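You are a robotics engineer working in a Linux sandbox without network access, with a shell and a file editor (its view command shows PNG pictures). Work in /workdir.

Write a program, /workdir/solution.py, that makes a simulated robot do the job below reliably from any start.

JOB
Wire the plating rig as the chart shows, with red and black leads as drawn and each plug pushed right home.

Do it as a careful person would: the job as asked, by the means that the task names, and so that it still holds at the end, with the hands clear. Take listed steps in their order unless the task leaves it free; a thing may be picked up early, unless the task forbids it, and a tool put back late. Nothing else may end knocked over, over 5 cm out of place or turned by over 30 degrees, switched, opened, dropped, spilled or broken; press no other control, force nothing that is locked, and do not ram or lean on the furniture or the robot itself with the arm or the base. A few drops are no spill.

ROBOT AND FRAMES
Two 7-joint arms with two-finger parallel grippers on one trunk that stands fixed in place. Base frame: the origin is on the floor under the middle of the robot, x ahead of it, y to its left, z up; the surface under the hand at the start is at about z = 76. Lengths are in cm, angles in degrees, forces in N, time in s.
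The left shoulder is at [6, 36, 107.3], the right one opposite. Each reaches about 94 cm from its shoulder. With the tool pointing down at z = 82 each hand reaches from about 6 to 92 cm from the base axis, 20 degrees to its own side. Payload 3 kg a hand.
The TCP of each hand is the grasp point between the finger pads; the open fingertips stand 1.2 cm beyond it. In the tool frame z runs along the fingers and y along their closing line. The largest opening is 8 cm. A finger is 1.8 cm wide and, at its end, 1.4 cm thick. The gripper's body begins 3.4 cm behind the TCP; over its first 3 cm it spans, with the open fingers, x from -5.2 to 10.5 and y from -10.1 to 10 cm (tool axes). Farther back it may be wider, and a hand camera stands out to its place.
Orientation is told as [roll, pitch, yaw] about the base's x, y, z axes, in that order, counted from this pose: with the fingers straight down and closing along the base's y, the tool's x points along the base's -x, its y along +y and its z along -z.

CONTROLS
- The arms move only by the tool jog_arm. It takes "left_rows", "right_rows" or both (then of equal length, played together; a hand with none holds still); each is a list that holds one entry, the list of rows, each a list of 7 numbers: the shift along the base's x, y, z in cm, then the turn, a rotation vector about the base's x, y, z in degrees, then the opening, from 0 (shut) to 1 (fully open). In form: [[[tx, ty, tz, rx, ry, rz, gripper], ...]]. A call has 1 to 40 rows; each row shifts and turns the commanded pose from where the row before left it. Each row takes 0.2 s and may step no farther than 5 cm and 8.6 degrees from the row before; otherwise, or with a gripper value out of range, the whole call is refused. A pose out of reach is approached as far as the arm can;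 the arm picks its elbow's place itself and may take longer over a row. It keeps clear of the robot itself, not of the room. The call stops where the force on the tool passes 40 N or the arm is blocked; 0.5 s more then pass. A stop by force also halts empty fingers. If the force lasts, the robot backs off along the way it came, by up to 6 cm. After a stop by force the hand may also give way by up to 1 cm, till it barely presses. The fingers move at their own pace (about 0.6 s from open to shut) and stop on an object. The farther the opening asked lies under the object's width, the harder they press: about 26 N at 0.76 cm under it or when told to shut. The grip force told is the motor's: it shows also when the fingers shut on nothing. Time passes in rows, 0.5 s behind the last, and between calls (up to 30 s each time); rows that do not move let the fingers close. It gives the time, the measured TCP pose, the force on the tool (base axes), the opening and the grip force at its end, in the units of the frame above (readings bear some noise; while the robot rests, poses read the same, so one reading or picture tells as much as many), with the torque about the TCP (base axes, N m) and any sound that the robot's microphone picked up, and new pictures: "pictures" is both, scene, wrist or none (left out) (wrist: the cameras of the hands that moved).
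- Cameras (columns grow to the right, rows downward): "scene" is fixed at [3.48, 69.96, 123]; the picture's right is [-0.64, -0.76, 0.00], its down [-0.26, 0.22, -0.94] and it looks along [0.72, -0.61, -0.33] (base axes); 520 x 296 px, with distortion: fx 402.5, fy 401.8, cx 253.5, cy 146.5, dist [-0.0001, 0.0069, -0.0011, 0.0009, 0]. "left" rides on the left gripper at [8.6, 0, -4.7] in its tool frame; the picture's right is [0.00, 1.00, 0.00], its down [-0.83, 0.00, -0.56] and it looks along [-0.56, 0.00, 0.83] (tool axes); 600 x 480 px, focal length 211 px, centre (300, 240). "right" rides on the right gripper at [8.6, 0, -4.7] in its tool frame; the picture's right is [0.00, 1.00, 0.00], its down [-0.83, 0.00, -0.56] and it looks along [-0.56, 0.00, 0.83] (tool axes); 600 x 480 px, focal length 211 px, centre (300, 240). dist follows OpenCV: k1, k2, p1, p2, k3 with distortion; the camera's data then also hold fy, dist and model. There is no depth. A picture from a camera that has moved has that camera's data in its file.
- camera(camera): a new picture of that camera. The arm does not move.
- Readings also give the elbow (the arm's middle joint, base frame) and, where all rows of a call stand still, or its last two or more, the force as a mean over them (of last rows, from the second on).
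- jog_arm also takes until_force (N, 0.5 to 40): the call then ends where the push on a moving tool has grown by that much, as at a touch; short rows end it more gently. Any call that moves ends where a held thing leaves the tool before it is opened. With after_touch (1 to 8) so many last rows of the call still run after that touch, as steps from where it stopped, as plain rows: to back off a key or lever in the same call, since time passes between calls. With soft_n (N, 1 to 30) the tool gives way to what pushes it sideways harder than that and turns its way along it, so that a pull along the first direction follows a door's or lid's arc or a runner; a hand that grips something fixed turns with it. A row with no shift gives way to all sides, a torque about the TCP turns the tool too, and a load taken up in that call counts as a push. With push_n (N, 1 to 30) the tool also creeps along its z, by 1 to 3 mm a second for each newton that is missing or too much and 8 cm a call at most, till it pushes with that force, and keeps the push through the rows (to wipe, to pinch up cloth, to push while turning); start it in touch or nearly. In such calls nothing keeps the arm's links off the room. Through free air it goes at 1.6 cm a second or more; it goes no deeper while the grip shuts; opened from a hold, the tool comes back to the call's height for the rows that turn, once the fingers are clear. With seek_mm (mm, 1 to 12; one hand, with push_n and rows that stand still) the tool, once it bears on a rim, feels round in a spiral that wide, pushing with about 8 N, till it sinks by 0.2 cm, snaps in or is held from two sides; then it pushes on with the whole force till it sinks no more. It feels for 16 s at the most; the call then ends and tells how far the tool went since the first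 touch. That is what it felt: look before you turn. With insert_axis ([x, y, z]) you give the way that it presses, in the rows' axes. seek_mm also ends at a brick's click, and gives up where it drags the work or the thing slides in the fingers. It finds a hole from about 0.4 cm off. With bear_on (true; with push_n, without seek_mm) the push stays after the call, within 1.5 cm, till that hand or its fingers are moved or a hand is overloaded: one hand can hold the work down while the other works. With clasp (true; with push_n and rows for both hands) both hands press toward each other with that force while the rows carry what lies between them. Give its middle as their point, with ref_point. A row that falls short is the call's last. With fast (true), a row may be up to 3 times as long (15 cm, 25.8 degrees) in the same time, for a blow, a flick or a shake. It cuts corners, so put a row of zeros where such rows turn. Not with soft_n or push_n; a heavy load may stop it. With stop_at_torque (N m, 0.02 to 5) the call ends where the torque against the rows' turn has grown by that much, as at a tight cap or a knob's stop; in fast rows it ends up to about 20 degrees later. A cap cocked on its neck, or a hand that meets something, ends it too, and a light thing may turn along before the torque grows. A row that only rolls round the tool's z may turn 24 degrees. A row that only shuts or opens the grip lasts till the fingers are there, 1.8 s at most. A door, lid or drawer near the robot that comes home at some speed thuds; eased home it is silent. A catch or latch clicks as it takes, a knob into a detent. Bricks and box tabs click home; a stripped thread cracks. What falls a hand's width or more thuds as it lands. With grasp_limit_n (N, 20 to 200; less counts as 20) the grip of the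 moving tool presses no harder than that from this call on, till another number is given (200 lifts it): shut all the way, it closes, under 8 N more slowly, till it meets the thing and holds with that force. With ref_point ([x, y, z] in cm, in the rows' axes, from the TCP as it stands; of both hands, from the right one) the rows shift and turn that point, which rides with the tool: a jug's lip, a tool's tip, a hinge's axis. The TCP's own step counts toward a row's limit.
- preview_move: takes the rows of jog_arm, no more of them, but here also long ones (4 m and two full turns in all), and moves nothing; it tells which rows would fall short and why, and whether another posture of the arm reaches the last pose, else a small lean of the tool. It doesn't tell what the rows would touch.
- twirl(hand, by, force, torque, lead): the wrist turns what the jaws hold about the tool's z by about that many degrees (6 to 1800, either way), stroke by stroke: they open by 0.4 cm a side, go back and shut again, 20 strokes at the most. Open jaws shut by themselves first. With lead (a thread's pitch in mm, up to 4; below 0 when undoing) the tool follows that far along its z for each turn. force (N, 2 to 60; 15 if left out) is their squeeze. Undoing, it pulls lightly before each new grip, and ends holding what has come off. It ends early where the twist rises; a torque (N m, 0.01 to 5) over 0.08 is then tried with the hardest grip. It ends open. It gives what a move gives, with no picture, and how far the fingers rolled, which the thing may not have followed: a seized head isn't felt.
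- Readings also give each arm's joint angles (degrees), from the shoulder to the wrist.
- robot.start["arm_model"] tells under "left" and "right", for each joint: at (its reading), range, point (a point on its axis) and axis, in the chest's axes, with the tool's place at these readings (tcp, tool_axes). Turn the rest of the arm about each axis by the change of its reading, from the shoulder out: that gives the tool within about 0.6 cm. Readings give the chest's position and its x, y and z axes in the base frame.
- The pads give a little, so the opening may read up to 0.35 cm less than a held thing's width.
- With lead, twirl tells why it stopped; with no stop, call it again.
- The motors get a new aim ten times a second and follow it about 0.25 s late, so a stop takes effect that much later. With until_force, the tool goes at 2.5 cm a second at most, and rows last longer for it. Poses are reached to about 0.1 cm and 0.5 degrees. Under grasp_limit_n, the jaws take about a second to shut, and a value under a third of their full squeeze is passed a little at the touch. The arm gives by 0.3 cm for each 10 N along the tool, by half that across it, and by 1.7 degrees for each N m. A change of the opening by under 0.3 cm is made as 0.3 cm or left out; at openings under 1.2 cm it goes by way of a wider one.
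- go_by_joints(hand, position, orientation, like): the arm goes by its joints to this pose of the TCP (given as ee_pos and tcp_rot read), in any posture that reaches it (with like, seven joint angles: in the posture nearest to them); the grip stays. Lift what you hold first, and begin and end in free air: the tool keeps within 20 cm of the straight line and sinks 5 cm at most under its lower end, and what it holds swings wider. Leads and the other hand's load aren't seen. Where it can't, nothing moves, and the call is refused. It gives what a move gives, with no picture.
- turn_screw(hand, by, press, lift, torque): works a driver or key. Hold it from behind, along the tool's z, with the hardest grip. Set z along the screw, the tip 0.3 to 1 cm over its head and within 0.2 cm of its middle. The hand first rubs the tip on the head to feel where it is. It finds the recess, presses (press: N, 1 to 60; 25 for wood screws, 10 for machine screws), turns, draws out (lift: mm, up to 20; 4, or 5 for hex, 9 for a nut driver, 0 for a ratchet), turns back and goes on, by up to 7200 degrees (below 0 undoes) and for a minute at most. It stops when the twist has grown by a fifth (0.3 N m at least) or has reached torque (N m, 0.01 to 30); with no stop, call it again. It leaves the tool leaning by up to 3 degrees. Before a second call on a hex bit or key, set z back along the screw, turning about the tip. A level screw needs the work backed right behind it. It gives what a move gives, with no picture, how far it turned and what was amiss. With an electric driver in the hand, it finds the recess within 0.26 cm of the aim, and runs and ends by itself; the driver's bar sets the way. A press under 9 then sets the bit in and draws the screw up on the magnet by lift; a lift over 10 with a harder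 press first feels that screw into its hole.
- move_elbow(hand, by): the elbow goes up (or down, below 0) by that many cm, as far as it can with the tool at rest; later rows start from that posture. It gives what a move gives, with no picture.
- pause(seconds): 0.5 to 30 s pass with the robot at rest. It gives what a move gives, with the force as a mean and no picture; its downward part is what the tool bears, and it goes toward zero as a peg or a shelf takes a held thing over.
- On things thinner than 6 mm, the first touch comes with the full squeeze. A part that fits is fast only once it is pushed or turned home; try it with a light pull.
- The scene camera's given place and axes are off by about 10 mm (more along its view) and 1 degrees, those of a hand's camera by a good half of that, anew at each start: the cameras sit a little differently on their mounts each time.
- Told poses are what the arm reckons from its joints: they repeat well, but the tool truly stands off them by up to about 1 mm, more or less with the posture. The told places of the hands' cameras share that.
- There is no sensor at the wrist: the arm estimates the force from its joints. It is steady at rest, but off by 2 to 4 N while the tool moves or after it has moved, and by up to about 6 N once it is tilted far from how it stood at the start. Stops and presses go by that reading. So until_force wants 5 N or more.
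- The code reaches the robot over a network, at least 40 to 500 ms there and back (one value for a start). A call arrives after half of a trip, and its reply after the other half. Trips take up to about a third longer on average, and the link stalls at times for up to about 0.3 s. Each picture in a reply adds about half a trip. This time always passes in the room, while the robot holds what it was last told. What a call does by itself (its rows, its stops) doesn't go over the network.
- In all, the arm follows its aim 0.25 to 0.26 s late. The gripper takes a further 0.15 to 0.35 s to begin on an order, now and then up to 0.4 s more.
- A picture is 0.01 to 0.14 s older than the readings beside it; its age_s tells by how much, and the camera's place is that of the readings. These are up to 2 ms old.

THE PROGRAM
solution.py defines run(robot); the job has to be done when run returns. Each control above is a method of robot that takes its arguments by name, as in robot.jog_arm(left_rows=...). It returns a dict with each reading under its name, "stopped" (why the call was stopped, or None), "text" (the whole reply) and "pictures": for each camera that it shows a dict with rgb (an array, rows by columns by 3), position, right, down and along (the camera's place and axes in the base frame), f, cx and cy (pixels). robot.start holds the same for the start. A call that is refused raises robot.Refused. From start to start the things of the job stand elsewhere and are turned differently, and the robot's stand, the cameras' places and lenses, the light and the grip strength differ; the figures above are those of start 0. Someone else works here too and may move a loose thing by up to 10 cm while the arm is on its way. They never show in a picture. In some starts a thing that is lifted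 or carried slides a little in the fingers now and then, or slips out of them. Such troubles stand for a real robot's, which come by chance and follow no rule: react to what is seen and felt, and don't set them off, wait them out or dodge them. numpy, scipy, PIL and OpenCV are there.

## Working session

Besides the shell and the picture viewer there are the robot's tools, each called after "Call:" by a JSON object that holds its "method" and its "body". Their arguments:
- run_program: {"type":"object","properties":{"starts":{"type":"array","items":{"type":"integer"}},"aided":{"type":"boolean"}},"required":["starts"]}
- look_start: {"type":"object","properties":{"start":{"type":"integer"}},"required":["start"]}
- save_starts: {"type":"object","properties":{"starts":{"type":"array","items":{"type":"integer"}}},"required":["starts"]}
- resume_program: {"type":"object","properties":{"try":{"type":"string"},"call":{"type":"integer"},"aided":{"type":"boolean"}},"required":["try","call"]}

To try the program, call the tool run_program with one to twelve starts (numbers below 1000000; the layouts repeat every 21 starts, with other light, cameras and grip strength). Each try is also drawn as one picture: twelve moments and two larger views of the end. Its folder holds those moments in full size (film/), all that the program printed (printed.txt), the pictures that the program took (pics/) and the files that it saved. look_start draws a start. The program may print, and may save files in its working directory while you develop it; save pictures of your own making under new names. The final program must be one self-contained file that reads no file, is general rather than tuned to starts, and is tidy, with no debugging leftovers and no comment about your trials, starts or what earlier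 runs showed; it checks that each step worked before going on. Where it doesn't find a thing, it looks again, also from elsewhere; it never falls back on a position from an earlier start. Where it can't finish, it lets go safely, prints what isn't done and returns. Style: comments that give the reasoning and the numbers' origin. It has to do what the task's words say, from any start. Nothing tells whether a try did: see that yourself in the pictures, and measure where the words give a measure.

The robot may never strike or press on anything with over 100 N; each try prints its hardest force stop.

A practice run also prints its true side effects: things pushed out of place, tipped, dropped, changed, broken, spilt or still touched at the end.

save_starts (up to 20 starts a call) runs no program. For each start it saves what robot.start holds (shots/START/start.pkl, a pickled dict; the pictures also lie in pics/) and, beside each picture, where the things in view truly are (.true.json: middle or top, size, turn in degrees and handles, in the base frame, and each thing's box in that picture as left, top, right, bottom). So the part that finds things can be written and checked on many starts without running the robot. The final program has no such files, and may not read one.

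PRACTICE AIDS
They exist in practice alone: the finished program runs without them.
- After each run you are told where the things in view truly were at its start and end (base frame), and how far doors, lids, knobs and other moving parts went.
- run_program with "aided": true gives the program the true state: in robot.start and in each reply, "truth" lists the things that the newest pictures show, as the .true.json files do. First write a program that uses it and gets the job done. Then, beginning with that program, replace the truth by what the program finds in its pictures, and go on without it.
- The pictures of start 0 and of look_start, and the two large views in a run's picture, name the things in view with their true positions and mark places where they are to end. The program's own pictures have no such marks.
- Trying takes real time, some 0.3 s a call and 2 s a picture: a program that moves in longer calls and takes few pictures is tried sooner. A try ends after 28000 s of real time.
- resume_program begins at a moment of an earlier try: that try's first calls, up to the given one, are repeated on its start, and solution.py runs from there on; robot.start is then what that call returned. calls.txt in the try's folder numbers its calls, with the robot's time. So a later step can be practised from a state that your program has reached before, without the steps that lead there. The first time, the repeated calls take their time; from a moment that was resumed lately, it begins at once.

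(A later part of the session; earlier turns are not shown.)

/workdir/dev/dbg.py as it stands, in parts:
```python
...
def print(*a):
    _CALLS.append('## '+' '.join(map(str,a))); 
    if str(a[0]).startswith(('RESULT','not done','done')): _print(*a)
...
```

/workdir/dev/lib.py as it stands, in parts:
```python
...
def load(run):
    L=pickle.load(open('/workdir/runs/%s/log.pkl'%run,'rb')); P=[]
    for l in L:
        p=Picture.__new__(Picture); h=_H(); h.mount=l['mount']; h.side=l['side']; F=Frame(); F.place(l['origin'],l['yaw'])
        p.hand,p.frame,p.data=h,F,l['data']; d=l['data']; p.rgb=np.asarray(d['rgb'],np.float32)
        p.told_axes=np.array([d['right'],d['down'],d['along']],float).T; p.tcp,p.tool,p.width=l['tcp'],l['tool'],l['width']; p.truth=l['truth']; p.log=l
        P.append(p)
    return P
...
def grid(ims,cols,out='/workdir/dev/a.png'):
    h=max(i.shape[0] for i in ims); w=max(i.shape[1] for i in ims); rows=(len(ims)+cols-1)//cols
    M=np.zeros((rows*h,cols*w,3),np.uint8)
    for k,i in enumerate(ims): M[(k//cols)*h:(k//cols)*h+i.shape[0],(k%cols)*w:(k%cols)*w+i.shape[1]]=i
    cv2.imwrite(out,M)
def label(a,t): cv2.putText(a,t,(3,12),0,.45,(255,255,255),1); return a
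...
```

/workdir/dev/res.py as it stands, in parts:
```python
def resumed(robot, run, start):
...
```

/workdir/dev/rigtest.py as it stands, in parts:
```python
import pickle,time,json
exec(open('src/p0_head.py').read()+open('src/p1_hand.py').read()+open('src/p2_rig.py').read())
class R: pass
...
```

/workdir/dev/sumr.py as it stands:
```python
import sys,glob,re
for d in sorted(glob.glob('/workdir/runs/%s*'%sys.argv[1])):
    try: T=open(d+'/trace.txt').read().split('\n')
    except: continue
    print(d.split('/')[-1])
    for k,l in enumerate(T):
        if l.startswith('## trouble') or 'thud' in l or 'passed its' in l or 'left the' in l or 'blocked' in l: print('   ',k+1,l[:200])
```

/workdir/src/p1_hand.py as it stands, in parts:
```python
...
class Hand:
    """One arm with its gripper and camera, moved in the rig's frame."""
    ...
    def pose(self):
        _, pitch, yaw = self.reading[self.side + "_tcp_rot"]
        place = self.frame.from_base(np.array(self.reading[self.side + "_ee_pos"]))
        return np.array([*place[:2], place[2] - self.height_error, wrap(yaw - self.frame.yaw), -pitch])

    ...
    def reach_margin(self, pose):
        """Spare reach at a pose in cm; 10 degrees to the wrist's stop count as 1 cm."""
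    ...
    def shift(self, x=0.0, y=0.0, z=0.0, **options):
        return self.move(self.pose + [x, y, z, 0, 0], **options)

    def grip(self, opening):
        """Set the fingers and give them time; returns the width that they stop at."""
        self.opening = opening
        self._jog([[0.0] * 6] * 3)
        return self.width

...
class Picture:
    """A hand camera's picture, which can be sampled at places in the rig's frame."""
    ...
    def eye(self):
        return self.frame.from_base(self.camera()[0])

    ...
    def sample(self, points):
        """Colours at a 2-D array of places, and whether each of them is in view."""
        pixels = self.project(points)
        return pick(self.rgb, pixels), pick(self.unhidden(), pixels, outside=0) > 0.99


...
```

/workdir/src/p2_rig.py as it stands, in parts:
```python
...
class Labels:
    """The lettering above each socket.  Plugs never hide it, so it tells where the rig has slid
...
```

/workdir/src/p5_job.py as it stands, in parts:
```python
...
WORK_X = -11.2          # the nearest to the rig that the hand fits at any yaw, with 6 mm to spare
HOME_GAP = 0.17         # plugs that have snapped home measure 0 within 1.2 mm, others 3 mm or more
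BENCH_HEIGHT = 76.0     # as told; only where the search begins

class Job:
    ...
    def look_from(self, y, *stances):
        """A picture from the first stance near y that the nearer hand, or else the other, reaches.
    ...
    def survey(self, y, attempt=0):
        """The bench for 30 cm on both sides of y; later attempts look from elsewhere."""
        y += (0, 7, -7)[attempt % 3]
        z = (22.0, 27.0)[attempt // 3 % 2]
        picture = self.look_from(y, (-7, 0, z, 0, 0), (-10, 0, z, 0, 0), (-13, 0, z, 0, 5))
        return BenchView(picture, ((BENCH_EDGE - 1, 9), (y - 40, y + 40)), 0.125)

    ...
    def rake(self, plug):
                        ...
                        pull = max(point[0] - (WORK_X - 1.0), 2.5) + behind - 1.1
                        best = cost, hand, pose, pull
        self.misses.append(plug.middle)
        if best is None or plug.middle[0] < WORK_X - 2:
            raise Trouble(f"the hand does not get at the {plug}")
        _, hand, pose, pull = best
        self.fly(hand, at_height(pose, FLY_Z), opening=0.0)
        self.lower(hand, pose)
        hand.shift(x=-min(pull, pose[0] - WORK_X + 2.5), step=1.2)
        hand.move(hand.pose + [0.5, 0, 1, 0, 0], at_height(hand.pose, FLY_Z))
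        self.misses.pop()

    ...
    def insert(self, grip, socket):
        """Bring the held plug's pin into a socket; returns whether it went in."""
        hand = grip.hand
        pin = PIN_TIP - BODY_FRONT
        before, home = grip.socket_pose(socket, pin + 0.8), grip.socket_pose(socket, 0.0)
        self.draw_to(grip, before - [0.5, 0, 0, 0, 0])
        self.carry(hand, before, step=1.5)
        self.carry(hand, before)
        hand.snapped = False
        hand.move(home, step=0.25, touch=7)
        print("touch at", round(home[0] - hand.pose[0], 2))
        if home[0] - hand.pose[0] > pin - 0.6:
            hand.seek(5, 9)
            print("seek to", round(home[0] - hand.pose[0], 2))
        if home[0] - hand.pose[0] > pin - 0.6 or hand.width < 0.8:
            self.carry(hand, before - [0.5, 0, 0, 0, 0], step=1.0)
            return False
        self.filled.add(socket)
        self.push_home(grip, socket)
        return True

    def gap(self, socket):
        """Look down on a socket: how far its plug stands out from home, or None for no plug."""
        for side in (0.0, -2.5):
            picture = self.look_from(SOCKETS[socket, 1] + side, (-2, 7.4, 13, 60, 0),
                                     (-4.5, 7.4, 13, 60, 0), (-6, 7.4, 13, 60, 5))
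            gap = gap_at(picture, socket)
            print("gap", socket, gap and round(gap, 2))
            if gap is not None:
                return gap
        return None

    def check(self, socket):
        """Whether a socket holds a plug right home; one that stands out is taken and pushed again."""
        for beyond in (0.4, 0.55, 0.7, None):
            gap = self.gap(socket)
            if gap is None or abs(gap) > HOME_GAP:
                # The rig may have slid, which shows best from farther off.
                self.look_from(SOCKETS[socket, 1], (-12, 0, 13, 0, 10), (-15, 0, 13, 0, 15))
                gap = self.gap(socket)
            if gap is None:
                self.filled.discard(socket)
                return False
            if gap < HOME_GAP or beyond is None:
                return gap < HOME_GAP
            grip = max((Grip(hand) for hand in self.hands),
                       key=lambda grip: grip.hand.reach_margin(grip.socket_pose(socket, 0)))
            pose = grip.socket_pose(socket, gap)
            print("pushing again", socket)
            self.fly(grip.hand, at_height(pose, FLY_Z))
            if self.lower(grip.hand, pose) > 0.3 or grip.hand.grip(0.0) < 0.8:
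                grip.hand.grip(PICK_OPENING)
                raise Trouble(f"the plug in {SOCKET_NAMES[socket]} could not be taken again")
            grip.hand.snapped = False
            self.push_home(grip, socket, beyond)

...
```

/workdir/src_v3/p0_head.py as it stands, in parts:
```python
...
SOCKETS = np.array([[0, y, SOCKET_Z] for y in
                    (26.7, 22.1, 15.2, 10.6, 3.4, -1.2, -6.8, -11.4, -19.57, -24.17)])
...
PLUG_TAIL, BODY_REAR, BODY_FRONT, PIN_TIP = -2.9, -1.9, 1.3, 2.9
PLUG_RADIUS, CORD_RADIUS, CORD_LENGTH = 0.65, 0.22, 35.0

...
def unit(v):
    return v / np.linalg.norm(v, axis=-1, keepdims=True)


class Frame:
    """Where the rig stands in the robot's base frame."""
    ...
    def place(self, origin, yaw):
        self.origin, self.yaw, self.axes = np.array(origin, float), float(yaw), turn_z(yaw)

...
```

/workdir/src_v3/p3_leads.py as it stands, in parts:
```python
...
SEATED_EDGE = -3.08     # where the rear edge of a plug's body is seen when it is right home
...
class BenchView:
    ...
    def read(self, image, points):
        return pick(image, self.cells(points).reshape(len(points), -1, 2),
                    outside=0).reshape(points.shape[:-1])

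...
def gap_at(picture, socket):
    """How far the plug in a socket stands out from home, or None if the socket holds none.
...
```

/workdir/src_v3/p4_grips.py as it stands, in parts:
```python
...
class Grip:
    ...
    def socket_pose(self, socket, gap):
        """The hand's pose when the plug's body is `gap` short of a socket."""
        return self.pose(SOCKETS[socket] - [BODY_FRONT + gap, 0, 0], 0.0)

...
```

Call:
{"method": "run_program", "body": {"starts": [106,107,109,110,112,114,118,121,122,124], "aided": true}}

```text
start 106: the program ran to its end; ended at 946 s after 480 calls; force stops 0; side effects: none; picture: runs/026_start106/film.png
truly, at the start (base frame, cm): red lead middle [62.0, -1.3, 76.3]; red plug middle [62.1, 18.9, 76.6], turned 179.0 degrees; red plug middle [61.9, -21.5, 76.6], turned 0.0 degrees; black lead middle [64.1, 16.6, 76.3]; black plug middle [63.0, 36.8, 76.6], turned 180.0 degrees; black plug middle [65.2, -3.6, 76.6], turned 6.0 degrees; red lead middle [67.2, 2.5, 76.3]; red plug middle [67.5, 22.6, 76.6], turned 179.0 degrees; red plug middle [67.2, -17.8, 76.6], turned 0.0 degrees; black lead middle [75.6, 13.3, 76.3]; black plug middle [75.4, 33.5, 76.6], turned 177.0 degrees; black plug middle [75.7, -6.9, 76.6], turned 4.0 degrees; red lead middle [74.2, -0.9, 76.3]; red plug middle [73.7, 19.3, 76.6], turned -179.0 degrees; red plug middle [74.9, -21.0, 76.6], turned 2.0 degrees; caliper jaw middle [86.1, -34.3, 77.0], slid to -0.0 (shut 0.0, open 13.0)
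truly, at the end (base frame, cm): red lead middle [67.0, 21.4, 78.0]; red plug middle [77.8, 25.2, 79.8], turned -67.0 degrees; red plug middle [77.8, 18.3, 79.8], turned 91.0 degrees; black lead middle [67.7, 4.9, 77.8]; black plug middle [77.9, 13.7, 79.8], turned -89.0 degrees; black plug middle [77.9, -3.7, 79.8], turned -100.0 degrees; red lead middle [68.6, 17.9, 78.1]; red plug middle [77.8, 29.8, 79.8], turned -88.0 degrees; red plug middle [77.9, 6.5, 79.8], turned -94.0 degrees; black lead middle [67.3, -14.8, 77.9]; black plug middle [77.9, -8.3, 79.8], turned -89.0 degrees; black plug middle [78.0, -21.1, 79.8], turned -98.0 degrees; red lead middle [67.8, -7.4, 78.0]; red plug middle [77.9, 1.9, 79.8], turned -88.0 degrees; red plug middle [78.0, -16.5, 79.8], turned 93.0 degrees
truly, parts that move: caliper jaw slides from 0 (shut) to 130 (open) mm: -0 at the start, -0 to -0 on the way, -0 at the end; right wing nut turns from 0 (shut) to 1440 (open) degrees: -0 at the start, -0 to -0 on the way, -0 at the end; left wing nut turns from 0 (shut) to 1440 (open) degrees: -0 at the start, -0 to -0 on the way, -0 at the end; washer on the stud slides from 0 (shut) to 7 (open) mm: 0 at the start, 0 to 0 on the way, 0 at the end
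done: all five leads are plugged in as the chart shows
troubles 0 rakes 2 relays 3 snaps 10 thuds 0 untwist 2 repush 2

start 107: the program ran to its end; ended at 890 s after 435 calls; force stops 0; side effects: none; picture: runs/026_start107/film.png
truly, at the start (base frame, cm): red lead middle [62.7, -3.2, 76.3]; red plug middle [61.6, 17.0, 76.6], turned -177.0 degrees; red plug middle [63.9, -23.3, 76.6], turned 4.0 degrees; black lead middle [67.5, 10.1, 76.3]; black plug middle [68.1, 30.3, 76.6], turned 127.0 degrees; black plug middle [66.9, -10.1, 76.6], turned 38.0 degrees; red lead middle [68.8, -2.0, 76.3]; red plug middle [70.7, 18.1, 76.6], turned -12.0 degrees; red plug middle [68.5, -22.2, 76.6], turned 180.0 degrees; black lead middle [72.8, 8.0, 76.3]; black plug middle [73.7, 28.2, 76.6], turned 168.0 degrees; black plug middle [72.0, -12.1, 76.6], turned 10.0 degrees; red lead middle [75.6, -2.4, 76.3]; red plug middle [75.5, 17.8, 76.6], turned 180.0 degrees; red plug middle [75.8, -22.6, 76.6], turned 1.0 degrees; wiring chart middle [94.1, 28.6, 89.6], turned -90.0 degrees
truly, at the end (base frame, cm): red lead middle [67.0, 21.5, 77.9]; red plug middle [77.8, 25.2, 79.8], turned -81.0 degrees; red plug middle [77.8, 18.3, 79.8], turned 90.0 degrees; black lead middle [67.6, 4.8, 77.9]; black plug middle [77.8, 13.7, 79.8], turned -89.0 degrees; black plug middle [77.8, -3.7, 79.8], turned -92.0 degrees; red lead middle [68.7, 18.0, 77.9]; red plug middle [77.9, 29.8, 79.8], turned -88.0 degrees; red plug middle [77.8, 6.5, 79.8], turned -98.0 degrees; black lead middle [67.2, -14.9, 78.2]; black plug middle [77.8, -8.3, 79.8], turned 90.0 degrees; black plug middle [77.8, -21.1, 79.8], turned 89.0 degrees; red lead middle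 [67.7, -7.4, 77.8]; red plug middle [77.8, 1.9, 79.8], turned -90.0 degrees; red plug middle [77.8, -16.5, 79.8], turned -92.0 degrees
truly, parts that move: caliper jaw slides from 0 (shut) to 130 (open) mm: -0 at the start, -0 to -0 on the way, -0 at the end
done: all five leads are plugged in as the chart shows
troubles 0 rakes 4 relays 2 snaps 10 thuds 0 untwist 2 repush 0

start 109: the program ran to its end; ended at 873 s after 433 calls; force stops 0; side effects: none; picture: runs/026_start109/film.png
truly, at the start (base frame, cm): red lead middle [61.8, -8.8, 76.3]; red plug middle [61.8, 11.4, 76.6], turned 180.0 degrees; red plug middle [62.0, -29.0, 76.6], turned 1.0 degrees; black lead middle [67.3, -2.2, 76.3]; black plug middle [68.1, 17.9, 76.6], turned 178.0 degrees; black plug middle [66.9, -22.4, 76.6], turned -1.0 degrees; red lead middle [70.0, -19.5, 76.3]; red plug middle [68.5, 0.6, 76.6], turned -178.0 degrees; red plug middle [71.9, -39.6, 76.6], turned 6.0 degrees; black lead middle [73.0, -3.6, 76.3]; black plug middle [73.4, 16.6, 76.6], turned 175.0 degrees; black plug middle [72.6, -23.8, 76.6], turned 3.0 degrees; red lead middle [75.8, -15.0, 76.3]; red plug middle [76.2, 5.2, 76.6], turned 178.0 degrees; red plug middle [75.5, -35.2, 76.6], turned -1.0 degrees; wiring chart middle [93.9, 19.9, 89.6], turned -92.0 degrees
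truly, at the end (base frame, cm): red lead middle [66.8, 11.1, 78.0]; red plug middle [77.7, 15.2, 79.8], turned -90.0 degrees; red plug middle [77.8, 8.3, 79.8], turned -90.0 degrees; black lead middle [67.5, -5.2, 77.9]; black plug middle [77.7, 3.7, 79.8], turned -88.0 degrees; black plug middle [77.7, -13.7, 79.8], turned -104.0 degrees; red lead middle [68.7, 8.1, 77.8]; red plug middle [77.7, -3.5, 79.8], turned 97.0 degrees; black lead middle [67.1, -24.9, 78.2]; black plug middle [77.7, -18.3, 79.8], turned 90.0 degrees; black plug middle [77.7, -31.1, 79.8], turned 89.0 degrees; red lead middle [67.7, -17.2, 78.2]; red plug middle [77.7, -8.1, 79.8], turned 90.0 degrees; red plug middle [77.7, -26.5, 79.8], turned 89.0 degrees
truly, parts that move: caliper jaw slides from 0 (shut) to 130 (open) mm: -0 at the start, -0 to -0 on the way, -0 at the end
done: all five leads are plugged in as the chart shows
troubles 0 rakes 4 relays 2 snaps 10 thuds 0 untwist 2 repush 0

start 110: the program ran to its end; ended at 1017 s after 517 calls; force stops 0; side effects: none; picture: runs/026_start110/film.png
truly, at the start (base frame, cm): red lead middle [64.7, -15.8, 76.3]; red plug middle [64.2, 4.4, 76.6], turned -179.0 degrees; red plug middle [65.3, -35.9, 76.6], turned 2.0 degrees; black lead middle [66.4, 0.1, 76.3]; black plug middle [66.6, 20.3, 76.6], turned 176.0 degrees; black plug middle [66.2, -20.1, 76.6], turned 2.0 degrees; red lead middle [68.2, -7.8, 76.3]; red plug middle [68.4, 12.4, 76.6], turned 179.0 degrees; red plug middle [68.2, -28.0, 76.6], turned 0.0 degrees; black lead middle [73.2, -0.4, 76.3]; black plug middle [74.5, 19.8, 76.6], turned -3.0 degrees; black plug middle [71.9, -20.5, 76.6], turned 176.0 degrees; red lead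 middle [73.3, -15.0, 76.3]; red plug middle [74.5, 5.2, 76.6], turned 175.0 degrees; red plug middle [72.3, -35.2, 76.6], turned -2.0 degrees; plating rig middle [82.8, -7.0, 81.1], turned -90.0 degrees
truly, at the end (base frame, cm): red lead middle [67.0, 11.3, 77.9]; red plug middle [77.8, 15.2, 79.8], turned -86.0 degrees; red plug middle [77.8, 8.3, 79.8], turned 93.0 degrees; black lead middle [67.6, -5.2, 77.9]; black plug middle [77.8, 3.7, 79.8], turned -88.0 degrees; black plug middle [77.8, -13.7, 79.8], turned -115.0 degrees; red lead middle [68.8, 8.1, 78.1]; red plug middle [77.8, 19.8, 79.8], turned 91.0 degrees; red plug middle [77.8, -3.5, 79.8], turned 89.0 degrees; black lead middle [67.2, -24.7, 77.9]; black plug middle [77.8, -18.3, 79.8], turned 87.0 degrees; black plug middle [77.9, -31.1, 79.8], turned 95.0 degrees; red lead middle [67.8, -17.6, 77.8]; red plug middle [77.8, -8.1, 79.8], turned -89.0 degrees; red plug middle [77.8, -26.5, 79.8], turned 92.0 degrees
truly, parts that move: caliper jaw slides from 0 (shut) to 130 (open) mm: -0 at the start, -0 to -0 on the way, -0 at the end
done: all five leads are plugged in as the chart shows
troubles 0 rakes 4 relays 3 snaps 10 thuds 0 untwist 2 repush 5

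start 112: the program ran to its end; ended at 929 s after 463 calls; force stops 0; side effects: none; picture: runs/026_start112/film.png
truly, at the start (base frame, cm): red lead middle [61.8, -7.6, 76.3]; red plug middle [61.9, 12.6, 76.6], turned 179.0 degrees; red plug middle [61.9, -27.8, 76.6], turned 0.0 degrees; black lead middle [65.7, 1.6, 76.3]; black plug middle [66.7, 21.7, 76.6], turned 173.0 degrees; black plug middle [64.7, -18.6, 76.6], turned 1.0 degrees; red lead middle [66.9, -10.1, 76.3]; red plug middle [67.8, 10.1, 76.6], turned 177.0 degrees; red plug middle [66.2, -30.3, 76.6], turned -2.0 degrees; black lead middle [70.3, 9.4, 76.3]; black plug middle [70.0, 29.6, 76.6], turned 177.0 degrees; black plug middle [70.7, -10.8, 76.6], turned 5.0 degrees; red lead middle [74.0, 2.0, 76.3]; red plug middle [74.5, 22.2, 76.6], turned 178.0 degrees; red plug middle [73.7, -18.2, 76.6], turned -1.0 degrees; wiring chart middle [94.2, 24.5, 89.6], turned -90.0 degrees
truly, at the end (base frame, cm): red lead middle [67.0, 16.3, 77.9]; red plug middle [77.8, 20.2, 79.8], turned -87.0 degrees; red plug middle [77.8, 13.3, 79.8], turned 91.0 degrees; black lead middle [67.7, 0.1, 77.8]; black plug middle [77.8, 8.7, 79.8], turned 89.0 degrees; black plug middle [77.8, -8.7, 79.8], turned 90.0 degrees; red lead middle [68.7, 13.0, 77.8]; red plug middle [77.8, 24.8, 79.8], turned -89.0 degrees; red plug middle [77.8, 1.5, 79.8], turned -92.0 degrees; black lead middle [67.1, -19.8, 78.3]; black plug middle [77.8, -13.3, 79.8], turned -90.0 degrees; black plug middle [77.8, -26.1, 79.8], turned -90.0 degrees; red lead middle [67.7, -12.5, 77.8]; red plug middle [77.8, -3.1, 79.8], turned -89.0 degrees; red plug middle [77.8, -21.5, 79.8], turned -93.0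 degrees
truly, parts that move: right wing nut turns from 0 (shut) to 1440 (open) degrees: -0 at the start, -0 to -0 on the way, -0 at the end; caliper jaw slides from 0 (shut) to 130 (open) mm: -0 at the start, -0 to -0 on the way, -0 at the end; left wing nut turns from 0 (shut) to 1440 (open) degrees: -0 at the start, -0 to -0 on the way, -0 at the end; washer on the stud slides from 0 (shut) to 7 (open) mm: 0 at the start, 0 to 0 on the way, 0 at the end
done: all five leads are plugged in as the chart shows
troubles 0 rakes 1 relays 3 snaps 10 thuds 0 untwist 2 repush 2

start 114: the program ran to its end; ended at 982 s after 438 calls; force stops 0; side effects: none; picture: runs/026_start114/film.png
truly, at the start (base frame, cm): red lead middle [62.2, 5.8, 76.3]; red plug middle [63.1, 26.0, 76.6], turned 177.0 degrees; red plug middle [61.6, -14.4, 76.6], turned -2.0 degrees; black lead middle [64.7, 15.6, 76.3]; black plug middle [64.9, 35.8, 76.6], turned 176.0 degrees; black plug middle [64.5, -4.6, 76.6], turned 3.0 degrees; red lead middle [69.3, 3.3, 76.3]; red plug middle [68.2, 23.5, 76.6], turned -177.0 degrees; red plug middle [70.6, -16.8, 76.6], turned 4.0 degrees; black lead middle [72.3, 13.7, 76.3]; black plug middle [73.1, 33.9, 76.6], turned 175.0 degrees; black plug middle [71.6, -6.5, 76.6], turned 1.0 degrees; red lead middle [74.7, 1.2, 76.3]; red plug middle [74.3, 21.4, 76.6], turned -179.0 degrees; red plug middle [75.3, -19.0, 76.6], turned 2.0 degrees; caliper jaw middle [86.1, -29.3, 77.0], slid to -0.0 (shut 0.0, open 13.0)
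truly, at the end (base frame, cm): red lead middle [67.0, 26.5, 78.0]; red plug middle [77.8, 30.2, 79.8], turned -89.0 degrees; red plug middle [77.8, 23.3, 79.8], turned 92.0 degrees; black lead middle [67.7, 9.8, 77.9]; black plug middle [77.8, 18.7, 79.8], turned -89.0 degrees; black plug middle [77.9, 1.3, 79.8], turned -131.0 degrees; red lead middle [68.6, 23.1, 78.2]; red plug middle [77.8, 34.8, 79.8], turned -91.0 degrees; red plug middle [77.9, 11.5, 79.8], turned -90.0 degrees; black lead middle [67.3, -9.8, 77.9]; black plug middle [77.9, -3.3, 79.8], turned 81.0 degrees; black plug middle [77.9, -16.1, 79.8], turned 91.0 degrees; red lead middle [67.9, -2.5, 77.8]; red plug middle [77.9, 6.9, 79.8], turned -89.0 degrees; red plug middle [77.9, -11.5, 79.8], turned -97.0 degrees
truly, parts that move: caliper jaw slides from 0 (shut) to 130 (open) mm: -0 at the start, -0 to -0 on the way, -0 at the end
done: all five leads are plugged in as the chart shows
troubles 0 rakes 4 relays 2 snaps 10 thuds 0 untwist 3 repush 0

start 118: the program ran to its end; ended at 1043 s after 499 calls; force stops 0; side effects: none; picture: runs/026_start118/film.png
truly, at the start (base frame, cm): red lead middle [62.9, -14.5, 76.3]; red plug middle [61.7, 5.7, 76.6], turned -177.0 degrees; red plug middle [64.2, -34.7, 76.6], turned 4.0 degrees; black lead middle [65.0, 6.4, 76.3]; black plug middle [65.3, 26.5, 76.6], turned 175.0 degrees; black plug middle [64.7, -13.8, 76.6], turned 3.0 degrees; red lead middle [69.4, -12.7, 76.3]; red plug middle [68.7, 7.5, 76.6], turned -178.0 degrees; red plug middle [70.4, -32.9, 76.6], turned 4.0 degrees; black lead middle [70.6, -3.2, 76.3]; black plug middle [70.4, 17.0, 76.6], turned 1.0 degrees; black plug middle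 [71.6, -23.4, 76.6], turned -173.0 degrees; red lead middle [74.4, -12.9, 76.3]; red plug middle [74.4, 7.3, 76.6], turned 180.0 degrees; red plug middle [74.5, -33.1, 76.6], turned 1.0 degrees; wiring chart middle [94.2, 19.5, 89.6], turned -90.0 degrees
truly, at the end (base frame, cm): red lead middle [67.7, 11.4, 78.0]; red plug middle [78.6, 15.2, 79.8], turned -90.0 degrees; red plug middle [78.5, 8.3, 79.8], turned 92.0 degrees; black lead middle [68.3, -5.1, 77.9]; black plug middle [78.5, 3.7, 79.8], turned -89.0 degrees; black plug middle [78.4, -13.7, 79.8], turned -96.0 degrees; red lead middle [69.4, 8.3, 78.2]; red plug middle [78.6, 19.8, 79.8], turned -106.0 degrees; red plug middle [78.5, -3.5, 79.8], turned -90.0 degrees; black lead middle [67.7, -25.0, 78.2]; black plug middle [78.4, -18.3, 79.8], turned 90.0 degrees; black plug middle [78.3, -31.1, 79.8], turned 89.0 degrees; red lead middle [68.3, -17.4, 77.8]; red plug middle [78.4, -8.1, 79.8], turned -89.0 degrees; red plug middle [78.3, -26.5, 79.8], turned 93.0 degrees
truly, parts that move: right wing nut turns from 0 (shut) to 1440 (open) degrees: -0 at the start, -0 to -0 on the way, -0 at the end; caliper jaw slides from 0 (shut) to 130 (open) mm: -0 at the start, -0 to -0 on the way, -0 at the end; left wing nut turns from 0 (shut) to 1440 (open) degrees: -0 at the start, -0 to -0 on the way, -0 at the end
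done: all five leads are plugged in as the chart shows
troubles 0 rakes 3 relays 3 snaps 10 thuds 0 untwist 1 repush 4

start 121: the program ran to its end; ended at 904 s after 458 calls; force stops 0; side effects: none; picture: runs/026_start121/film.png
truly, at the start (base frame, cm): red lead middle [63.4, -5.3, 76.3]; red plug middle [62.9, 14.9, 76.6], turned -179.0 degrees; red plug middle [64.1, -25.5, 76.6], turned 2.0 degrees; black lead middle [64.9, 7.7, 76.3]; black plug middle [64.0, 27.9, 76.6], turned 179.0 degrees; black plug middle [65.7, -12.5, 76.6], turned 5.0 degrees; red lead middle [67.7, -1.0, 76.3]; red plug middle [67.8, 19.2, 76.6], turned 179.0 degrees; red plug middle [67.8, -21.2, 76.6], turned 0.0 degrees; black lead middle [72.6, 7.9, 76.3]; black plug middle [74.4, 28.0, 76.6], turned 171.0 degrees; black plug middle [70.9, -12.3, 76.6], turned -1.0 degrees; red lead middle [73.8, -6.1, 76.3]; red plug middle [76.0, 14.0, 76.6], turned 173.0 degrees; red plug middle [71.7, -26.2, 76.6], turned -6.0 degrees; caliper jaw middle [86.1, -34.3, 77.0], slid to -0.0 (shut 0.0, open 13.0)
truly, at the end (base frame, cm): red lead middle [67.0, 21.4, 78.0]; red plug middle [77.9, 25.2, 79.8], turned -92.0 degrees; red plug middle [77.9, 18.3, 79.8], turned 90.0 degrees; black lead middle [67.3, -14.8, 77.9]; black plug middle [77.9, -8.3, 79.8], turned -88.0 degrees; black plug middle [78.0, -21.1, 79.8], turned 92.0 degrees; red lead middle [68.8, 18.0, 78.0]; red plug middle [77.9, 29.8, 79.8], turned 90.0 degrees; red plug middle [77.9, 6.5, 79.8], turned 90.0 degrees; black lead middle [67.7, 4.8, 77.9]; black plug middle [77.9, 13.7, 79.8], turned -88.0 degrees; black plug middle [77.9, -3.7, 79.8], turned 93.0 degrees; red lead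 middle [67.9, -7.5, 77.8]; red plug middle [77.9, 1.9, 79.8], turned -89.0 degrees; red plug middle [78.0, -16.5, 79.8], turned -92.0 degrees
truly, parts that move: caliper jaw slides from 0 (shut) to 130 (open) mm: -0 at the start, -0 to -0 on the way, -0 at the end
done: all five leads are plugged in as the chart shows
troubles 0 rakes 3 relays 3 snaps 10 thuds 0 untwist 2 repush 1

start 122: the program ran to its end; ended at 930 s after 461 calls; force stops 0; side effects: none; picture: runs/026_start122/film.png
truly, at the start (base frame, cm): red lead middle [62.9, -8.9, 76.3]; red plug middle [62.1, 11.3, 76.6], turned -178.0 degrees; red plug middle [63.7, -29.1, 76.6], turned 3.0 degrees; black lead middle [64.7, 4.8, 76.3]; black plug middle [64.3, 25.0, 76.6], turned 177.0 degrees; black plug middle [65.0, -15.4, 76.6], turned 4.0 degrees; red lead middle [69.9, -10.2, 76.3]; red plug middle [69.1, 10.0, 76.6], turned -178.0 degrees; red plug middle [71.1, -30.4, 76.6], turned 4.0 degrees; black lead middle [70.9, 5.6, 76.3]; black plug middle [71.0, 25.8, 76.6], turned 172.0 degrees; black plug middle [71.8, -14.6, 76.6], turned 26.0 degrees; red lead middle [75.6, -7.0, 76.3]; red plug middle [75.0, 13.2, 76.6], turned -179.0 degrees; red plug middle [76.3, -27.2, 76.6], turned 2.0 degrees
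truly, at the end (base frame, cm): red lead middle [67.0, 16.2, 77.9]; red plug middle [77.8, 20.2, 79.8], turned -89.0 degrees; red plug middle [77.8, 13.3, 79.8], turned -91.0 degrees; black lead middle [67.1, -20.0, 78.1]; black plug middle [77.8, -13.3, 79.8], turned -90.0 degrees; black plug middle [77.8, -26.1, 79.8], turned -90.0 degrees; red lead middle [68.7, 13.2, 77.9]; red plug middle [77.8, 24.8, 79.8], turned -88.0 degrees; red plug middle [77.8, 1.5, 79.8], turned 92.0 degrees; black lead middle [67.6, -0.1, 77.9]; black plug middle [77.8, 8.7, 79.8], turned -89.0 degrees; black plug middle [77.8, -8.7, 79.8], turned -98.0 degrees; red lead middle [67.7, -12.4, 77.8]; red plug middle [77.8, -3.1, 79.8], turned -89.0 degrees; red plug middle [77.8, -21.5, 79.8], turned -103.0 degrees
truly, parts that move: caliper jaw slides from 0 (shut) to 130 (open) mm: -0 at the start, -0 to -0 on the way, -0 at the end
done: all five leads are plugged in as the chart shows
troubles 0 rakes 4 relays 2 snaps 10 thuds 0 untwist 3 repush 2

start 124: the program ran to its end; ended at 872 s after 436 calls; force stops 1, the hardest at 44 N; side effects: none; picture: runs/026_start124/film.png
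truly, at the start (base frame, cm): red lead middle [61.6, -6.2, 76.3]; red plug middle [62.0, 14.0, 76.6], turned 179.0 degrees; red plug middle [61.5, -26.4, 76.6], turned 0.0 degrees; black lead middle [64.1, 4.4, 76.3]; black plug middle [63.0, 24.6, 76.6], turned 179.0 degrees; black plug middle [65.2, -15.8, 76.6], turned 7.0 degrees; red lead middle [70.1, -4.4, 76.3]; red plug middle [69.3, 15.8, 76.6], turned -178.0 degrees; red plug middle [71.0, -24.5, 76.6], turned 3.0 degrees; black lead middle [73.0, 7.5, 76.3]; black plug middle [74.1, 27.7, 76.6], turned 173.0 degrees; black plug middle [72.0, -12.7, 76.6], turned 0.0 degrees; red lead middle [75.3, -5.0, 76.3]; red plug middle [76.2, 15.1, 76.6], turned 177.0 degrees; red plug middle [74.5, -25.2, 76.6], turned -2.0 degrees; wiring chart middle [94.2, 29.5, 89.6], turned -90.0 degrees
truly, at the end (base frame, cm): red lead middle [67.0, 21.4, 78.0]; red plug middle [77.8, 18.3, 79.8], turned 91.0 degrees; black lead middle [67.7, 5.0, 77.8]; black plug middle [77.8, 13.7, 79.8], turned 88.0 degrees; black plug middle [77.8, -3.7, 79.8], turned 91.0 degrees; red lead middle [68.6, 18.0, 78.0]; red plug middle [77.8, 29.8, 79.8], turned -89.0 degrees; red plug middle [77.8, 6.5, 79.8], turned -94.0 degrees; black lead middle [67.2, -14.9, 78.1]; black plug middle [77.8, -8.3, 79.8], turned -90.0 degrees; black plug middle [77.9, -21.1, 79.8], turned -90.0 degrees; red lead middle [67.8, -7.5, 77.9]; red plug middle [77.8, 1.9, 79.8], turned -89.0 degrees; red plug middle [77.8, -16.5, 79.8], turned -92.0 degrees
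truly, parts that move: caliper jaw slides from 0 (shut) to 130 (open) mm: -0 at the start, -0 to -0 on the way, -0 at the end; left wing nut turns from 0 (shut) to 1440 (open) degrees: -0 at the start, -0 to -0 on the way, -0 at the end; right wing nut turns from 0 (shut) to 1440 (open) degrees: -0 at the start, -0 to -0 on the way, -0 at the end
done: all five leads are plugged in as the chart shows
troubles 1 rakes 4 relays 2 snaps 10 thuds 0 untwist 2 repush 0
```

```bash
cd /workdir; python3 dev/sumr.py 026; grep -B6 -A8 'passed its' runs/026_start124/trace.txt | cut -c1-230; for r in 110 118 106 112; do echo == $r; grep '^## \(touch\|seek\|pushed\|gap\|pushing\|taking\)' runs/026_start$r/trace.txt | sed 's/## //; s/taking the.* \(left\|right\) /\n\1 /' | tr '\n' ';' | sed 's/;;/\n/g' | grep again; done
```

```text
026_start106
026_start107
026_start109
026_start110
026_start112
026_start114
026_start118
026_start121
026_start122
026_start124
    138 left n7 {} -> [-10.67, 20.6, 1.69, -0.25, 28.2] w0.00 F[-1.0, -0.5, -1.9] t235.2 stopped in row 7 (left hand): F passed its limit at 44 N (the readings are   J[24, 41, -12, 122, 0, -10, 16]
    139 ## trouble: the left hand stopped in row 7 (left hand): the force on the tool passed its limit at 44 N (the readings are from after the stop); the commanded pose is now the measured one
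look left #24
## heads: r(-2.8,12.1) 88 s1.53 c0.99 o0.0 t1, b(-4.9,24.6) 86 s1.51 c0.00 o0.0 t2
## raking the black plug at (-4.9, 24.6)
left n4 {} -> [-3.54, 20.76, 12.53, 0.15, 27.7] w0.00 F[-0.9, -3.2, -0.1] t229.6   J[19, 34, -9, 111, -1, 8, 14]
left n4 {} -> [-3.52, 20.66, 3.18, -0.05, 28.2] w0.00 F[-0.2, -2.7, -0.5] t231.1   J[19, 46, -9, 107, -1, 0, 15]
left n7 {'until_force': 6} -> [-3.51, 20.65, 1.6, -0.25, 27.9] w0.00 F[-0.8, 0.4, 0.7] t233.1   J[19, 48, -9, 106, -1, -1, 15]
left n7 {} -> [-10.67, 20.6, 1.69, -0.25, 28.2] w0.00 F[-1.0, -0.5, -1.9] t235.2 stopped in row 7 (left hand): F passed its limit at 44 N (the readings are   J[24, 41, -12, 122, 0, -10, 16]
## trouble: the left hand stopped in row 7 (left hand): the force on the tool passed its limit at 44 N (the readings are from after the stop); the commanded pose is now the measured one
left n3 {} -> [-10.67, 20.62, 1.76, -0.25, 28.3] w0.00 F[-1.7, 0.8, -2.0] t236.3   J[24, 41, -12, 122, 0, -10, 16]
left n6 {} -> [-10.72, 20.64, 12.51, -0.25, 28.2] w0.00 F[0.4, -1.4, -2.9] t238.1   J[28, 26, -16, 127, -1, 1, 15]
left n8 {} -> [-6.99, 52.02, 22.01, 0.15, -0.2] w2.59 F[0.6, -0.4, -1.2] t240.3   J[-9, 30, -9, 91, 5, 60, -19]
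look left #25
left n7 {} -> [-7.0, 20.95, 22.0, -0.05, 0.2] w2.59 F[0.9, 0.4, -1.8] t242.4   J[12, 26, -2, 96, 1, 58, 10]
look left #26
## heads: r(-2.8,12.0) 88 s1.58 c0.57 o0.0 t2, b(-11.3,25.4) 84 s1.45 c0.00 o0.0 t3
## laying the black plug at (-11.3, 25.4) in the lane at (-11.2, 82.5) True 0.0 [-11.2  82.2   1.7 -90.    0. ]
== 110
right 0.0 to 3;touch at 0.93;pushed to 0.52 25 False;gap 3 0.76;gap 3 0.76;pushing again 3;pushed to 0.34 24 False;gap 3 0.8;gap 3 0.8;pushing again 3;pushed to 0.24 26 False;gap 3 0.6;gap 3 0.6;pushing again 3;pushed to 0.03 23 True;gap 3 0.08
left 0.0 to 2;touch at 1.26;seek to 0.69;pushed to 0.37 26 False;gap 2 0.68;gap 2 0.76;pushing again 2;pushed to 0.47 30 False;gap 2 0.6;gap 2 0.56;pushing again 2;pushed to 0.07 23 True;gap 2 0.04
== 118
;right 0.0 to 8;touch at 1.01;seek to 0.28;pushed to -0.33 11 False;gap 8 0.2;gap 8 0.2;pushing again 8;pushed to 0.06 13 True;gap 8 0.04
right 15.0 to 7;touch at 1.42;seek to 0.8;pushed to 0.3 25 False;gap 7 0.56;gap 7 0.56;pushing again 7;pushed to 0.01 13 True;gap 7 0.04
left 0.0 to 4;touch at 1.54;seek to 0.56;pushed to 0.47 28 False;gap 4 0.56;gap 4 0.56;pushing again 4;pushed to -0.0 10 True;gap 4 -0.0
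left 0.0 to 0;touch at 1.09;seek to 0.46;pushed to -0.34 7 False;gap 0 0.48;gap 0 0.52;pushing again 0;pushed to -0.06 15 True;gap 0 -0.0
== 106
left 0.0 to 6;touch at 1.76;seek to 0.77;pushed to 0.21 19 True;gap 6 None;gap 6 2.68;gap 6 None;gap 6 1.56;pushing again 6;pushed to 0.47 26 False;gap 6 0.04
left 0.0 to 1;touch at 1.26;seek to 0.63;pushed to 0.07 15 True;gap 1 0.04;gap 0 0.04;gap 1 -0.0;gap 2 0.04;gap 3 -0.0;gap 4 -0.0;gap 5 0.04;gap 6 None;gap 6 1.0;gap 6 None;gap 6 1.04;pushing again 6;pushed to 0.48 28 False;gap 6 0.04;gap 7 -0.0;gap 8 -0.04;gap 9 0.04;
== 112
;right 0.0 to 8;touch at 1.42;seek to 0.41;pushed to 0.31 24 False;gap 8 0.48;gap 8 0.48;pushing again 8;pushed to -0.06 12 True;gap 8 -0.0
right -15.0 to 5;touch at 1.5;seek to 0.59;pushed to 0.48 28 False;gap 5 0.52;gap 5 0.52;pushing again 5;pushed to -0.04 11 True;gap 5 -0.0
```

```bash
cd /workdir && grep -B1 '## gap 6' runs/026_start106/trace.txt | grep -v '^--' | tr '\n' ' '; cat > dev/gp3.py <<'E'
exec(open('/workdir/dev/lib.py').read())
ims=[]
for arg in sys.argv[1:]:
    run,s,ks=arg.split(':'); P=load(run); s=int(s)
    for k in map(int,ks.split(',')):
        p=P[k]; q=P[min(k+1,len(P)-1)]; p.frame.place(q.log['origin'],q.log['yaw'])
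        cell=.04; along,aside=np.arange(-8.,1.,cell),np.arange(-70,71)[:,None,None]*cell
        view=unit(SOCKETS[s]+[-3.2,0,0]-p.eye); side=unit(np.cross([1.,0,0],view)); depth=.6*np.sign(view[0])*unit(view*[0,1,1])
        rgb,_=p.sample(SOCKETS[s]+depth+along[:,None]*[1,0,0]+aside*side)
        a=np.uint8(255*np.clip(rgb/200,0,1)**.6)[...,::-1].copy(); x=int((SEATED_EDGE+8)/cell); a[:12,x]=(0,255,0); a[-12:,x]=(0,255,0)
        g=gap_at(p,s)
        ims.append(label(cv2.resize(a,None,fx=1.3,fy=1.3),'%s #%d %s %s'%(run[9:],k,p.hand.side[0],g and round(g,2))))
grid(ims,4)
E
python3 dev/gp3.py 026_start106:6:$(grep -B1 '## gap 6' runs/026_start106/trace.txt | grep -o '#[0-9]\+' | tr -d '#' | paste -sd,)
```

```text
look left #53 ## gap 6 None look left #54 ## gap 6 2.68 look left #56 ## gap 6 None look left #57 ## gap 6 1.56 look right #58 ## gap 6 0.04 look left #84 ## gap 6 None look left #85 ## gap 6 1.0 look left #87 ## gap 6 None look left #88 ## gap 6 1.04 look right #89 ## gap 6 0.04 
```

View /workdir/dev/a.png

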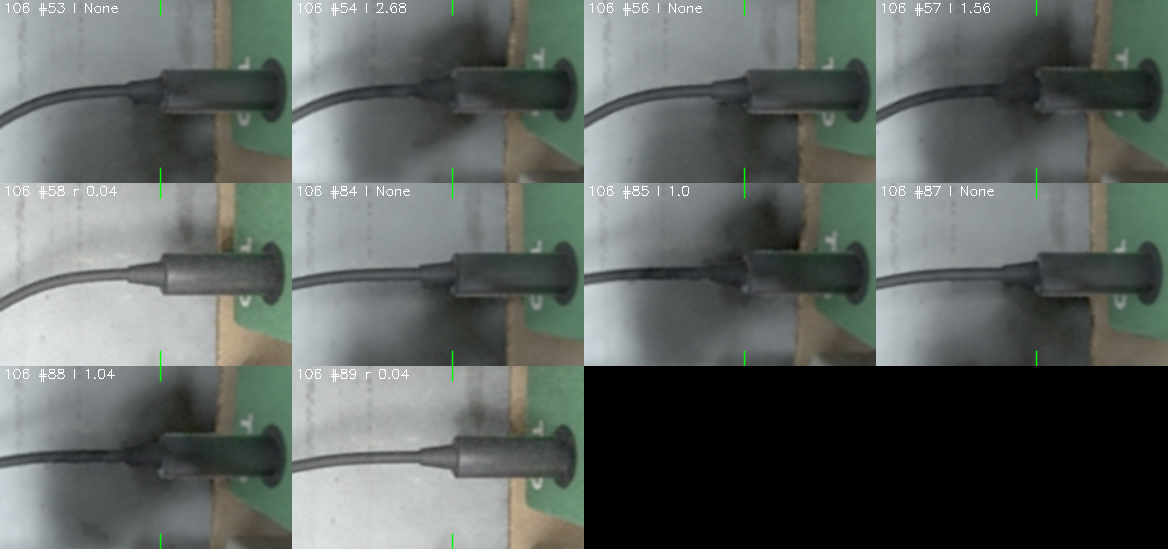

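```bash
cd /workdir && cat > dev/reach2.py <<'E'
exec(open('/workdir/dev/lib.py').read())
class R: pass
r=R(); r.start=pickle.load(open('/workdir/shots/0/start.pkl','rb'))
F=Frame(); H=[Hand(r,s,F) for s in('left','right')]
for st in [(-2,7.4,13,60,0),(-2,-7.4,13,-60,0),(-4.5,-7.4,13,-60,0),(-6,-8.6,13,-90,0),(-6,8.6,13,90,0),(2,0,14,0,0),(-1,0,14,0,0),(-4,2.5,16,0,0),(-12,0,13,0,10)]:
    out=[]
    for x0,y0 in ((79,-7),(79,3),(79,8),(74,3)):
        F.place([x0,y0,76],0); s=''
        for k in range(10):
            ok=[h.reach_margin(np.array(st)*[1,h.sign,1,h.sign,1]+[0,SOCKETS[k,1],0,0,0])>1 for h in H]
            s+='-LRB'[ok[0]+2*ok[1]]
        out.append(s)
    print(st,out)
E
python3 dev/reach2.py
```

```text
(-2, 7.4, 13, 60, 0) ['LLLBBRRRRR', 'LLLLBBBRRR', 'LLLLLBBBRR', 'LLLBBBBBRR']
(-2, -7.4, 13, -60, 0) ['LLL--RRRRR', 'LLLL---RRR', 'LLLLL---RR', 'LLLLLLRRRR']
(-4.5, -7.4, 13, -60, 0) ['LLLLRRRRRR', 'LLLLL-RRRR', 'LLLLLL-RRR', 'LLLLLBBRRR']
(-6, -8.6, 13, -90, 0) ['LLLLRRRRRR', 'LLLLLLRRRR', 'LLLLLL-RRR', 'LLLLLBBRRR']
(-6, 8.6, 13, 90, 0) ['LLL--RRRRR', 'LLLLL--RRR', 'LLLLLL--RR', 'LLLLL--RRR']
(2, 0, 14, 0, 0) ['LL----RRRR', 'LLLL----RR', 'LLLLL---RR', 'LLLLLBRRRR']
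(-1, 0, 14, 0, 0) ['LLLLRRRRRR', 'LLLLL-RRRR', 'LLLLLL-RRR', 'LLLLBBBRRR']
(-4, 2.5, 16, 0, 0) ['LLLBBRRRRR', 'LLLLLBBRRR', 'LLLLLLBBRR', 'LLLBBBBBRR']
(-12, 0, 13, 0, 10) ['LBBBBBBBRR', 'LLBBBBBBBR', 'LLLBBBBBBB', 'LLBBBBBBBB']
```

```bash
cd /workdir && python3 - <<'E'
p='src/p5_job.py'; s=open(p).read()
a=s.index('    def gap('); b=s.index('            if gap is None:\n                self.filled.discard')
s=s[:a]+'''    def gap(self, socket):
        """Look down on a socket: how far its plug stands out from home, or None for no plug.

        The hand's shadow can hide a black plug's outline, and a push may have shifted the rig.
        So it takes two looks from different sides to tell that a plug is not home.
        """
        seen = []
        for stances in SOCKET_STANCES + SOCKET_STANCES[:1]:
            gap = gap_at(self.look_from(SOCKETS[socket, 1], *stances), socket)
            print("gap", socket, gap and round(gap, 2))
            if gap is not None and -HOME_GAP < gap < PIN_LENGTH - 0.2:
                if gap < HOME_GAP or any(abs(gap - other) < 0.2 for other in seen):
                    return gap
                seen.append(gap)
        return min(seen, default=None)

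    def check(self, socket):
        """Whether a socket holds a plug right home; one that stands out is taken and pushed again."""
        for beyond in (0.4, 0.55, 0.7, 0.7, None):
            gap = self.gap(socket)
'''+s[b:]
s=s.replace('''BENCH_HEIGHT = 76.0 ''','''# Three ways to hold a camera over a socket, each with stances for less and less reach.
SOCKET_STANCES = [[(x, 7.4, 13, 60, 0) for x in (-2, -4.5, -7)],
                  [(x, 0, 14, 0, 0) for x in (1, -1, -4, -6)],
                  [(x, -7.4, 13, -60, 0) for x in (-2, -4.5, -7, -9)]]
BENCH_HEIGHT = 76.0 ''')
s=s.replace('''        pin = PIN_TIP - BODY_FRONT
        before, home = grip.socket_pose(socket, pin + 0.8)''','''        before, home = grip.socket_pose(socket, PIN_LENGTH + 0.8)''').replace('> pin - 0.6','> PIN_LENGTH - 0.6')
s=s.replace('''        hand.shift(x=-min(pull, pose[0] - WORK_X + 2.5), step=1.2)
''','''        hand.shift(x=-min(pull, pose[0] - WORK_X + 2.5), step=0.5, touch=10)
''')
open(p,'w').write(s)
p='src/p0_head.py'; s=open(p).read()
s=s.replace('''PLUG_RADIUS, CORD''','''PIN_LENGTH = PIN_TIP - BODY_FRONT
PLUG_RADIUS, CORD''')
open(p,'w').write(s)
E
cat > dev/e12.py <<'E'

RUN='026_start106'
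def run(robot):
    import pickle
    job=resumed(robot,RUN,int(RUN[9:]))
    L=pickle.load(open('/workdir/runs/%s/log.pkl'%RUN,'rb')); P=[]
    for l in L[:8]:
        p=Picture.__new__(Picture); h=job.left if l['side']=='left' else job.right
        p.hand,p.frame,p.data=h,job.frame,l['data']; d=l['data']; p.rgb=np.asarray(d['rgb'],np.float32)
        p.told_axes=np.array([d['right'],d['down'],d['along']],float).T; p.tcp,p.tool,p.width=l['tcp'],l['tool'],l['width']; P.append(p)
    job.frame.place(L[8]['origin'],L[8]['yaw']); job.labels=Labels(P); job.filled=set(range(10))
    for stances in SOCKET_STANCES:
        out=[]
        for k in range(10):
            p=job.look_from(SOCKETS[k,1],*stances); g=gap_at(p,k); out.append('%s%d:%s'%(p.hand.side[0],p.eye[0],g and round(g,2)))
        print('RESULT',' '.join(out))
    true=job.frame.origin.copy(),job.frame.yaw
    for d,y in (((6,-5,0),0),((-3,8,0),7),((2.5,0,0),0),((0,3,0),0)):
        job.frame.place(true[0]+d,true[1]+y)
        try: job.survey(14); print('RESULT no trouble')
        except Trouble as t: print('RESULT',t)
        print('RESULT',np.round(job.frame.origin-true[0],2),round(job.frame.yaw-true[1],2))
E
dev/mk.sh dev/res.py dev/e12.py dev/dbg.py; tail -1 runs/026_start106/calls.txt
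```

```text
480 946.0 s jog_arm
```

Call:
{"method": "resume_program", "body": {"try": "026_start106", "call": 480, "aided": true}}

```text
start 106: the program ran to its end; ended at 1086 s after 101 calls; force stops 0; side effects: none; picture: runs/027_start106/film.png
truly, at the start (base frame, cm): red lead middle [62.0, -1.3, 76.3]; red plug middle [62.1, 18.9, 76.6], turned 179.0 degrees; red plug middle [61.9, -21.5, 76.6], turned 0.0 degrees; black lead middle [64.1, 16.6, 76.3]; black plug middle [63.0, 36.8, 76.6], turned 180.0 degrees; black plug middle [65.2, -3.6, 76.6], turned 6.0 degrees; red lead middle [67.2, 2.5, 76.3]; red plug middle [67.5, 22.6, 76.6], turned 179.0 degrees; red plug middle [67.2, -17.8, 76.6], turned 0.0 degrees; black lead middle [75.6, 13.3, 76.3]; black plug middle [75.4, 33.5, 76.6], turned 177.0 degrees; black plug middle [75.7, -6.9, 76.6], turned 4.0 degrees; red lead middle [74.2, -0.9, 76.3]; red plug middle [73.7, 19.3, 76.6], turned -179.0 degrees; red plug middle [74.9, -21.0, 76.6], turned 2.0 degrees; caliper jaw middle [86.1, -34.3, 77.0], slid to -0.0 (shut 0.0, open 13.0)
truly, at the end (base frame, cm): red lead middle [67.0, 21.4, 78.0]; red plug middle [77.8, 25.2, 79.8], turned -67.0 degrees; red plug middle [77.8, 18.3, 79.8], turned 91.0 degrees; black lead middle [67.7, 4.9, 77.8]; black plug middle [77.9, 13.7, 79.8], turned -89.0 degrees; black plug middle [77.9, -3.7, 79.8], turned -100.0 degrees; red lead middle [68.6, 17.9, 78.1]; red plug middle [77.8, 29.8, 79.8], turned -88.0 degrees; red plug middle [77.9, 6.5, 79.8], turned -94.0 degrees; black lead middle [67.3, -14.8, 77.9]; black plug middle [77.9, -8.3, 79.8], turned -89.0 degrees; black plug middle [78.0, -21.1, 79.8], turned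 -98.0 degrees; red lead middle [67.8, -7.4, 78.0]; red plug middle [77.9, 1.9, 79.8], turned -88.0 degrees; red plug middle [78.0, -16.5, 79.8], turned 93.0 degrees; plating rig middle [83.0, 3.0, 81.1], turned -90.0 degrees
truly, parts that move: caliper jaw slides from 0 (shut) to 130 (open) mm: -0 at the start, -0 to -0 on the way, -0 at the end; left wing nut turns from 0 (shut) to 1440 (open) degrees: -0 at the start, -0 to -0 on the way, -0 at the end; right wing nut turns from 0 (shut) to 1440 (open) degrees: -0 at the start, -0 to -0 on the way, -0 at the end; washer on the stud slides from 0 (shut) to 7 (open) mm: 0 at the start, 0 to 0 on the way, 0 at the end
RESULT l-6:0.04 l-6:-0.0 l-6:0.04 l-6:0.04 l-6:0.04 l-6:0.04 l-6:0.04 l-8:-0.0 r-6:-0.0 r-6:0.04
RESULT l-7:-0.0 l-7:-0.0 l-7:-0.0 l-7:-0.0 l-9:-0.04 l-12:-0.08 l-14:None r-7:-0.0 r-7:-0.08 r-7:-0.08
RESULT l-5:0.04 l-5:0.04 l-5:0.04 l-5:0.04 l-8:-0.0 l-10:-0.04 r-8:0.04 r-6:-0.24 r-5:-0.0 r-5:1.24
RESULT the rig was not where it had been
RESULT [0.07 0.   0.  ] 0.01
RESULT the rig was not where it had been
RESULT [0.1  0.04 0.  ] -0.02
RESULT the rig was not where it had been
RESULT [0.1  0.02 0.  ] -0.0
RESULT the rig was not where it had been
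RESULT [0.09 0.03 0.  ] -0.02
troubles 0 rakes 0 relays 0 snaps 0 thuds 0 untwist 3 repush 0
```

```bash
cd /workdir && cat > dev/chart.py <<'E'
exec(open('/workdir/dev/lib.py').read())
P=load('026_start106')
best=[p for p in P if p.hand.side=='left'][2]
im=np.uint8(best.rgb)[...,::-1]
a=cv2.imread('/workdir/start0/pics/000_scene.png')
a=cv2.resize(a[70:290,20:220],None,fx=4,fy=4,interpolation=cv2.INTER_CUBIC)
cv2.imwrite('/workdir/dev/a.png',a)
E
python3 dev/chart.py; ls pics | head
```

```text
(no output)
```

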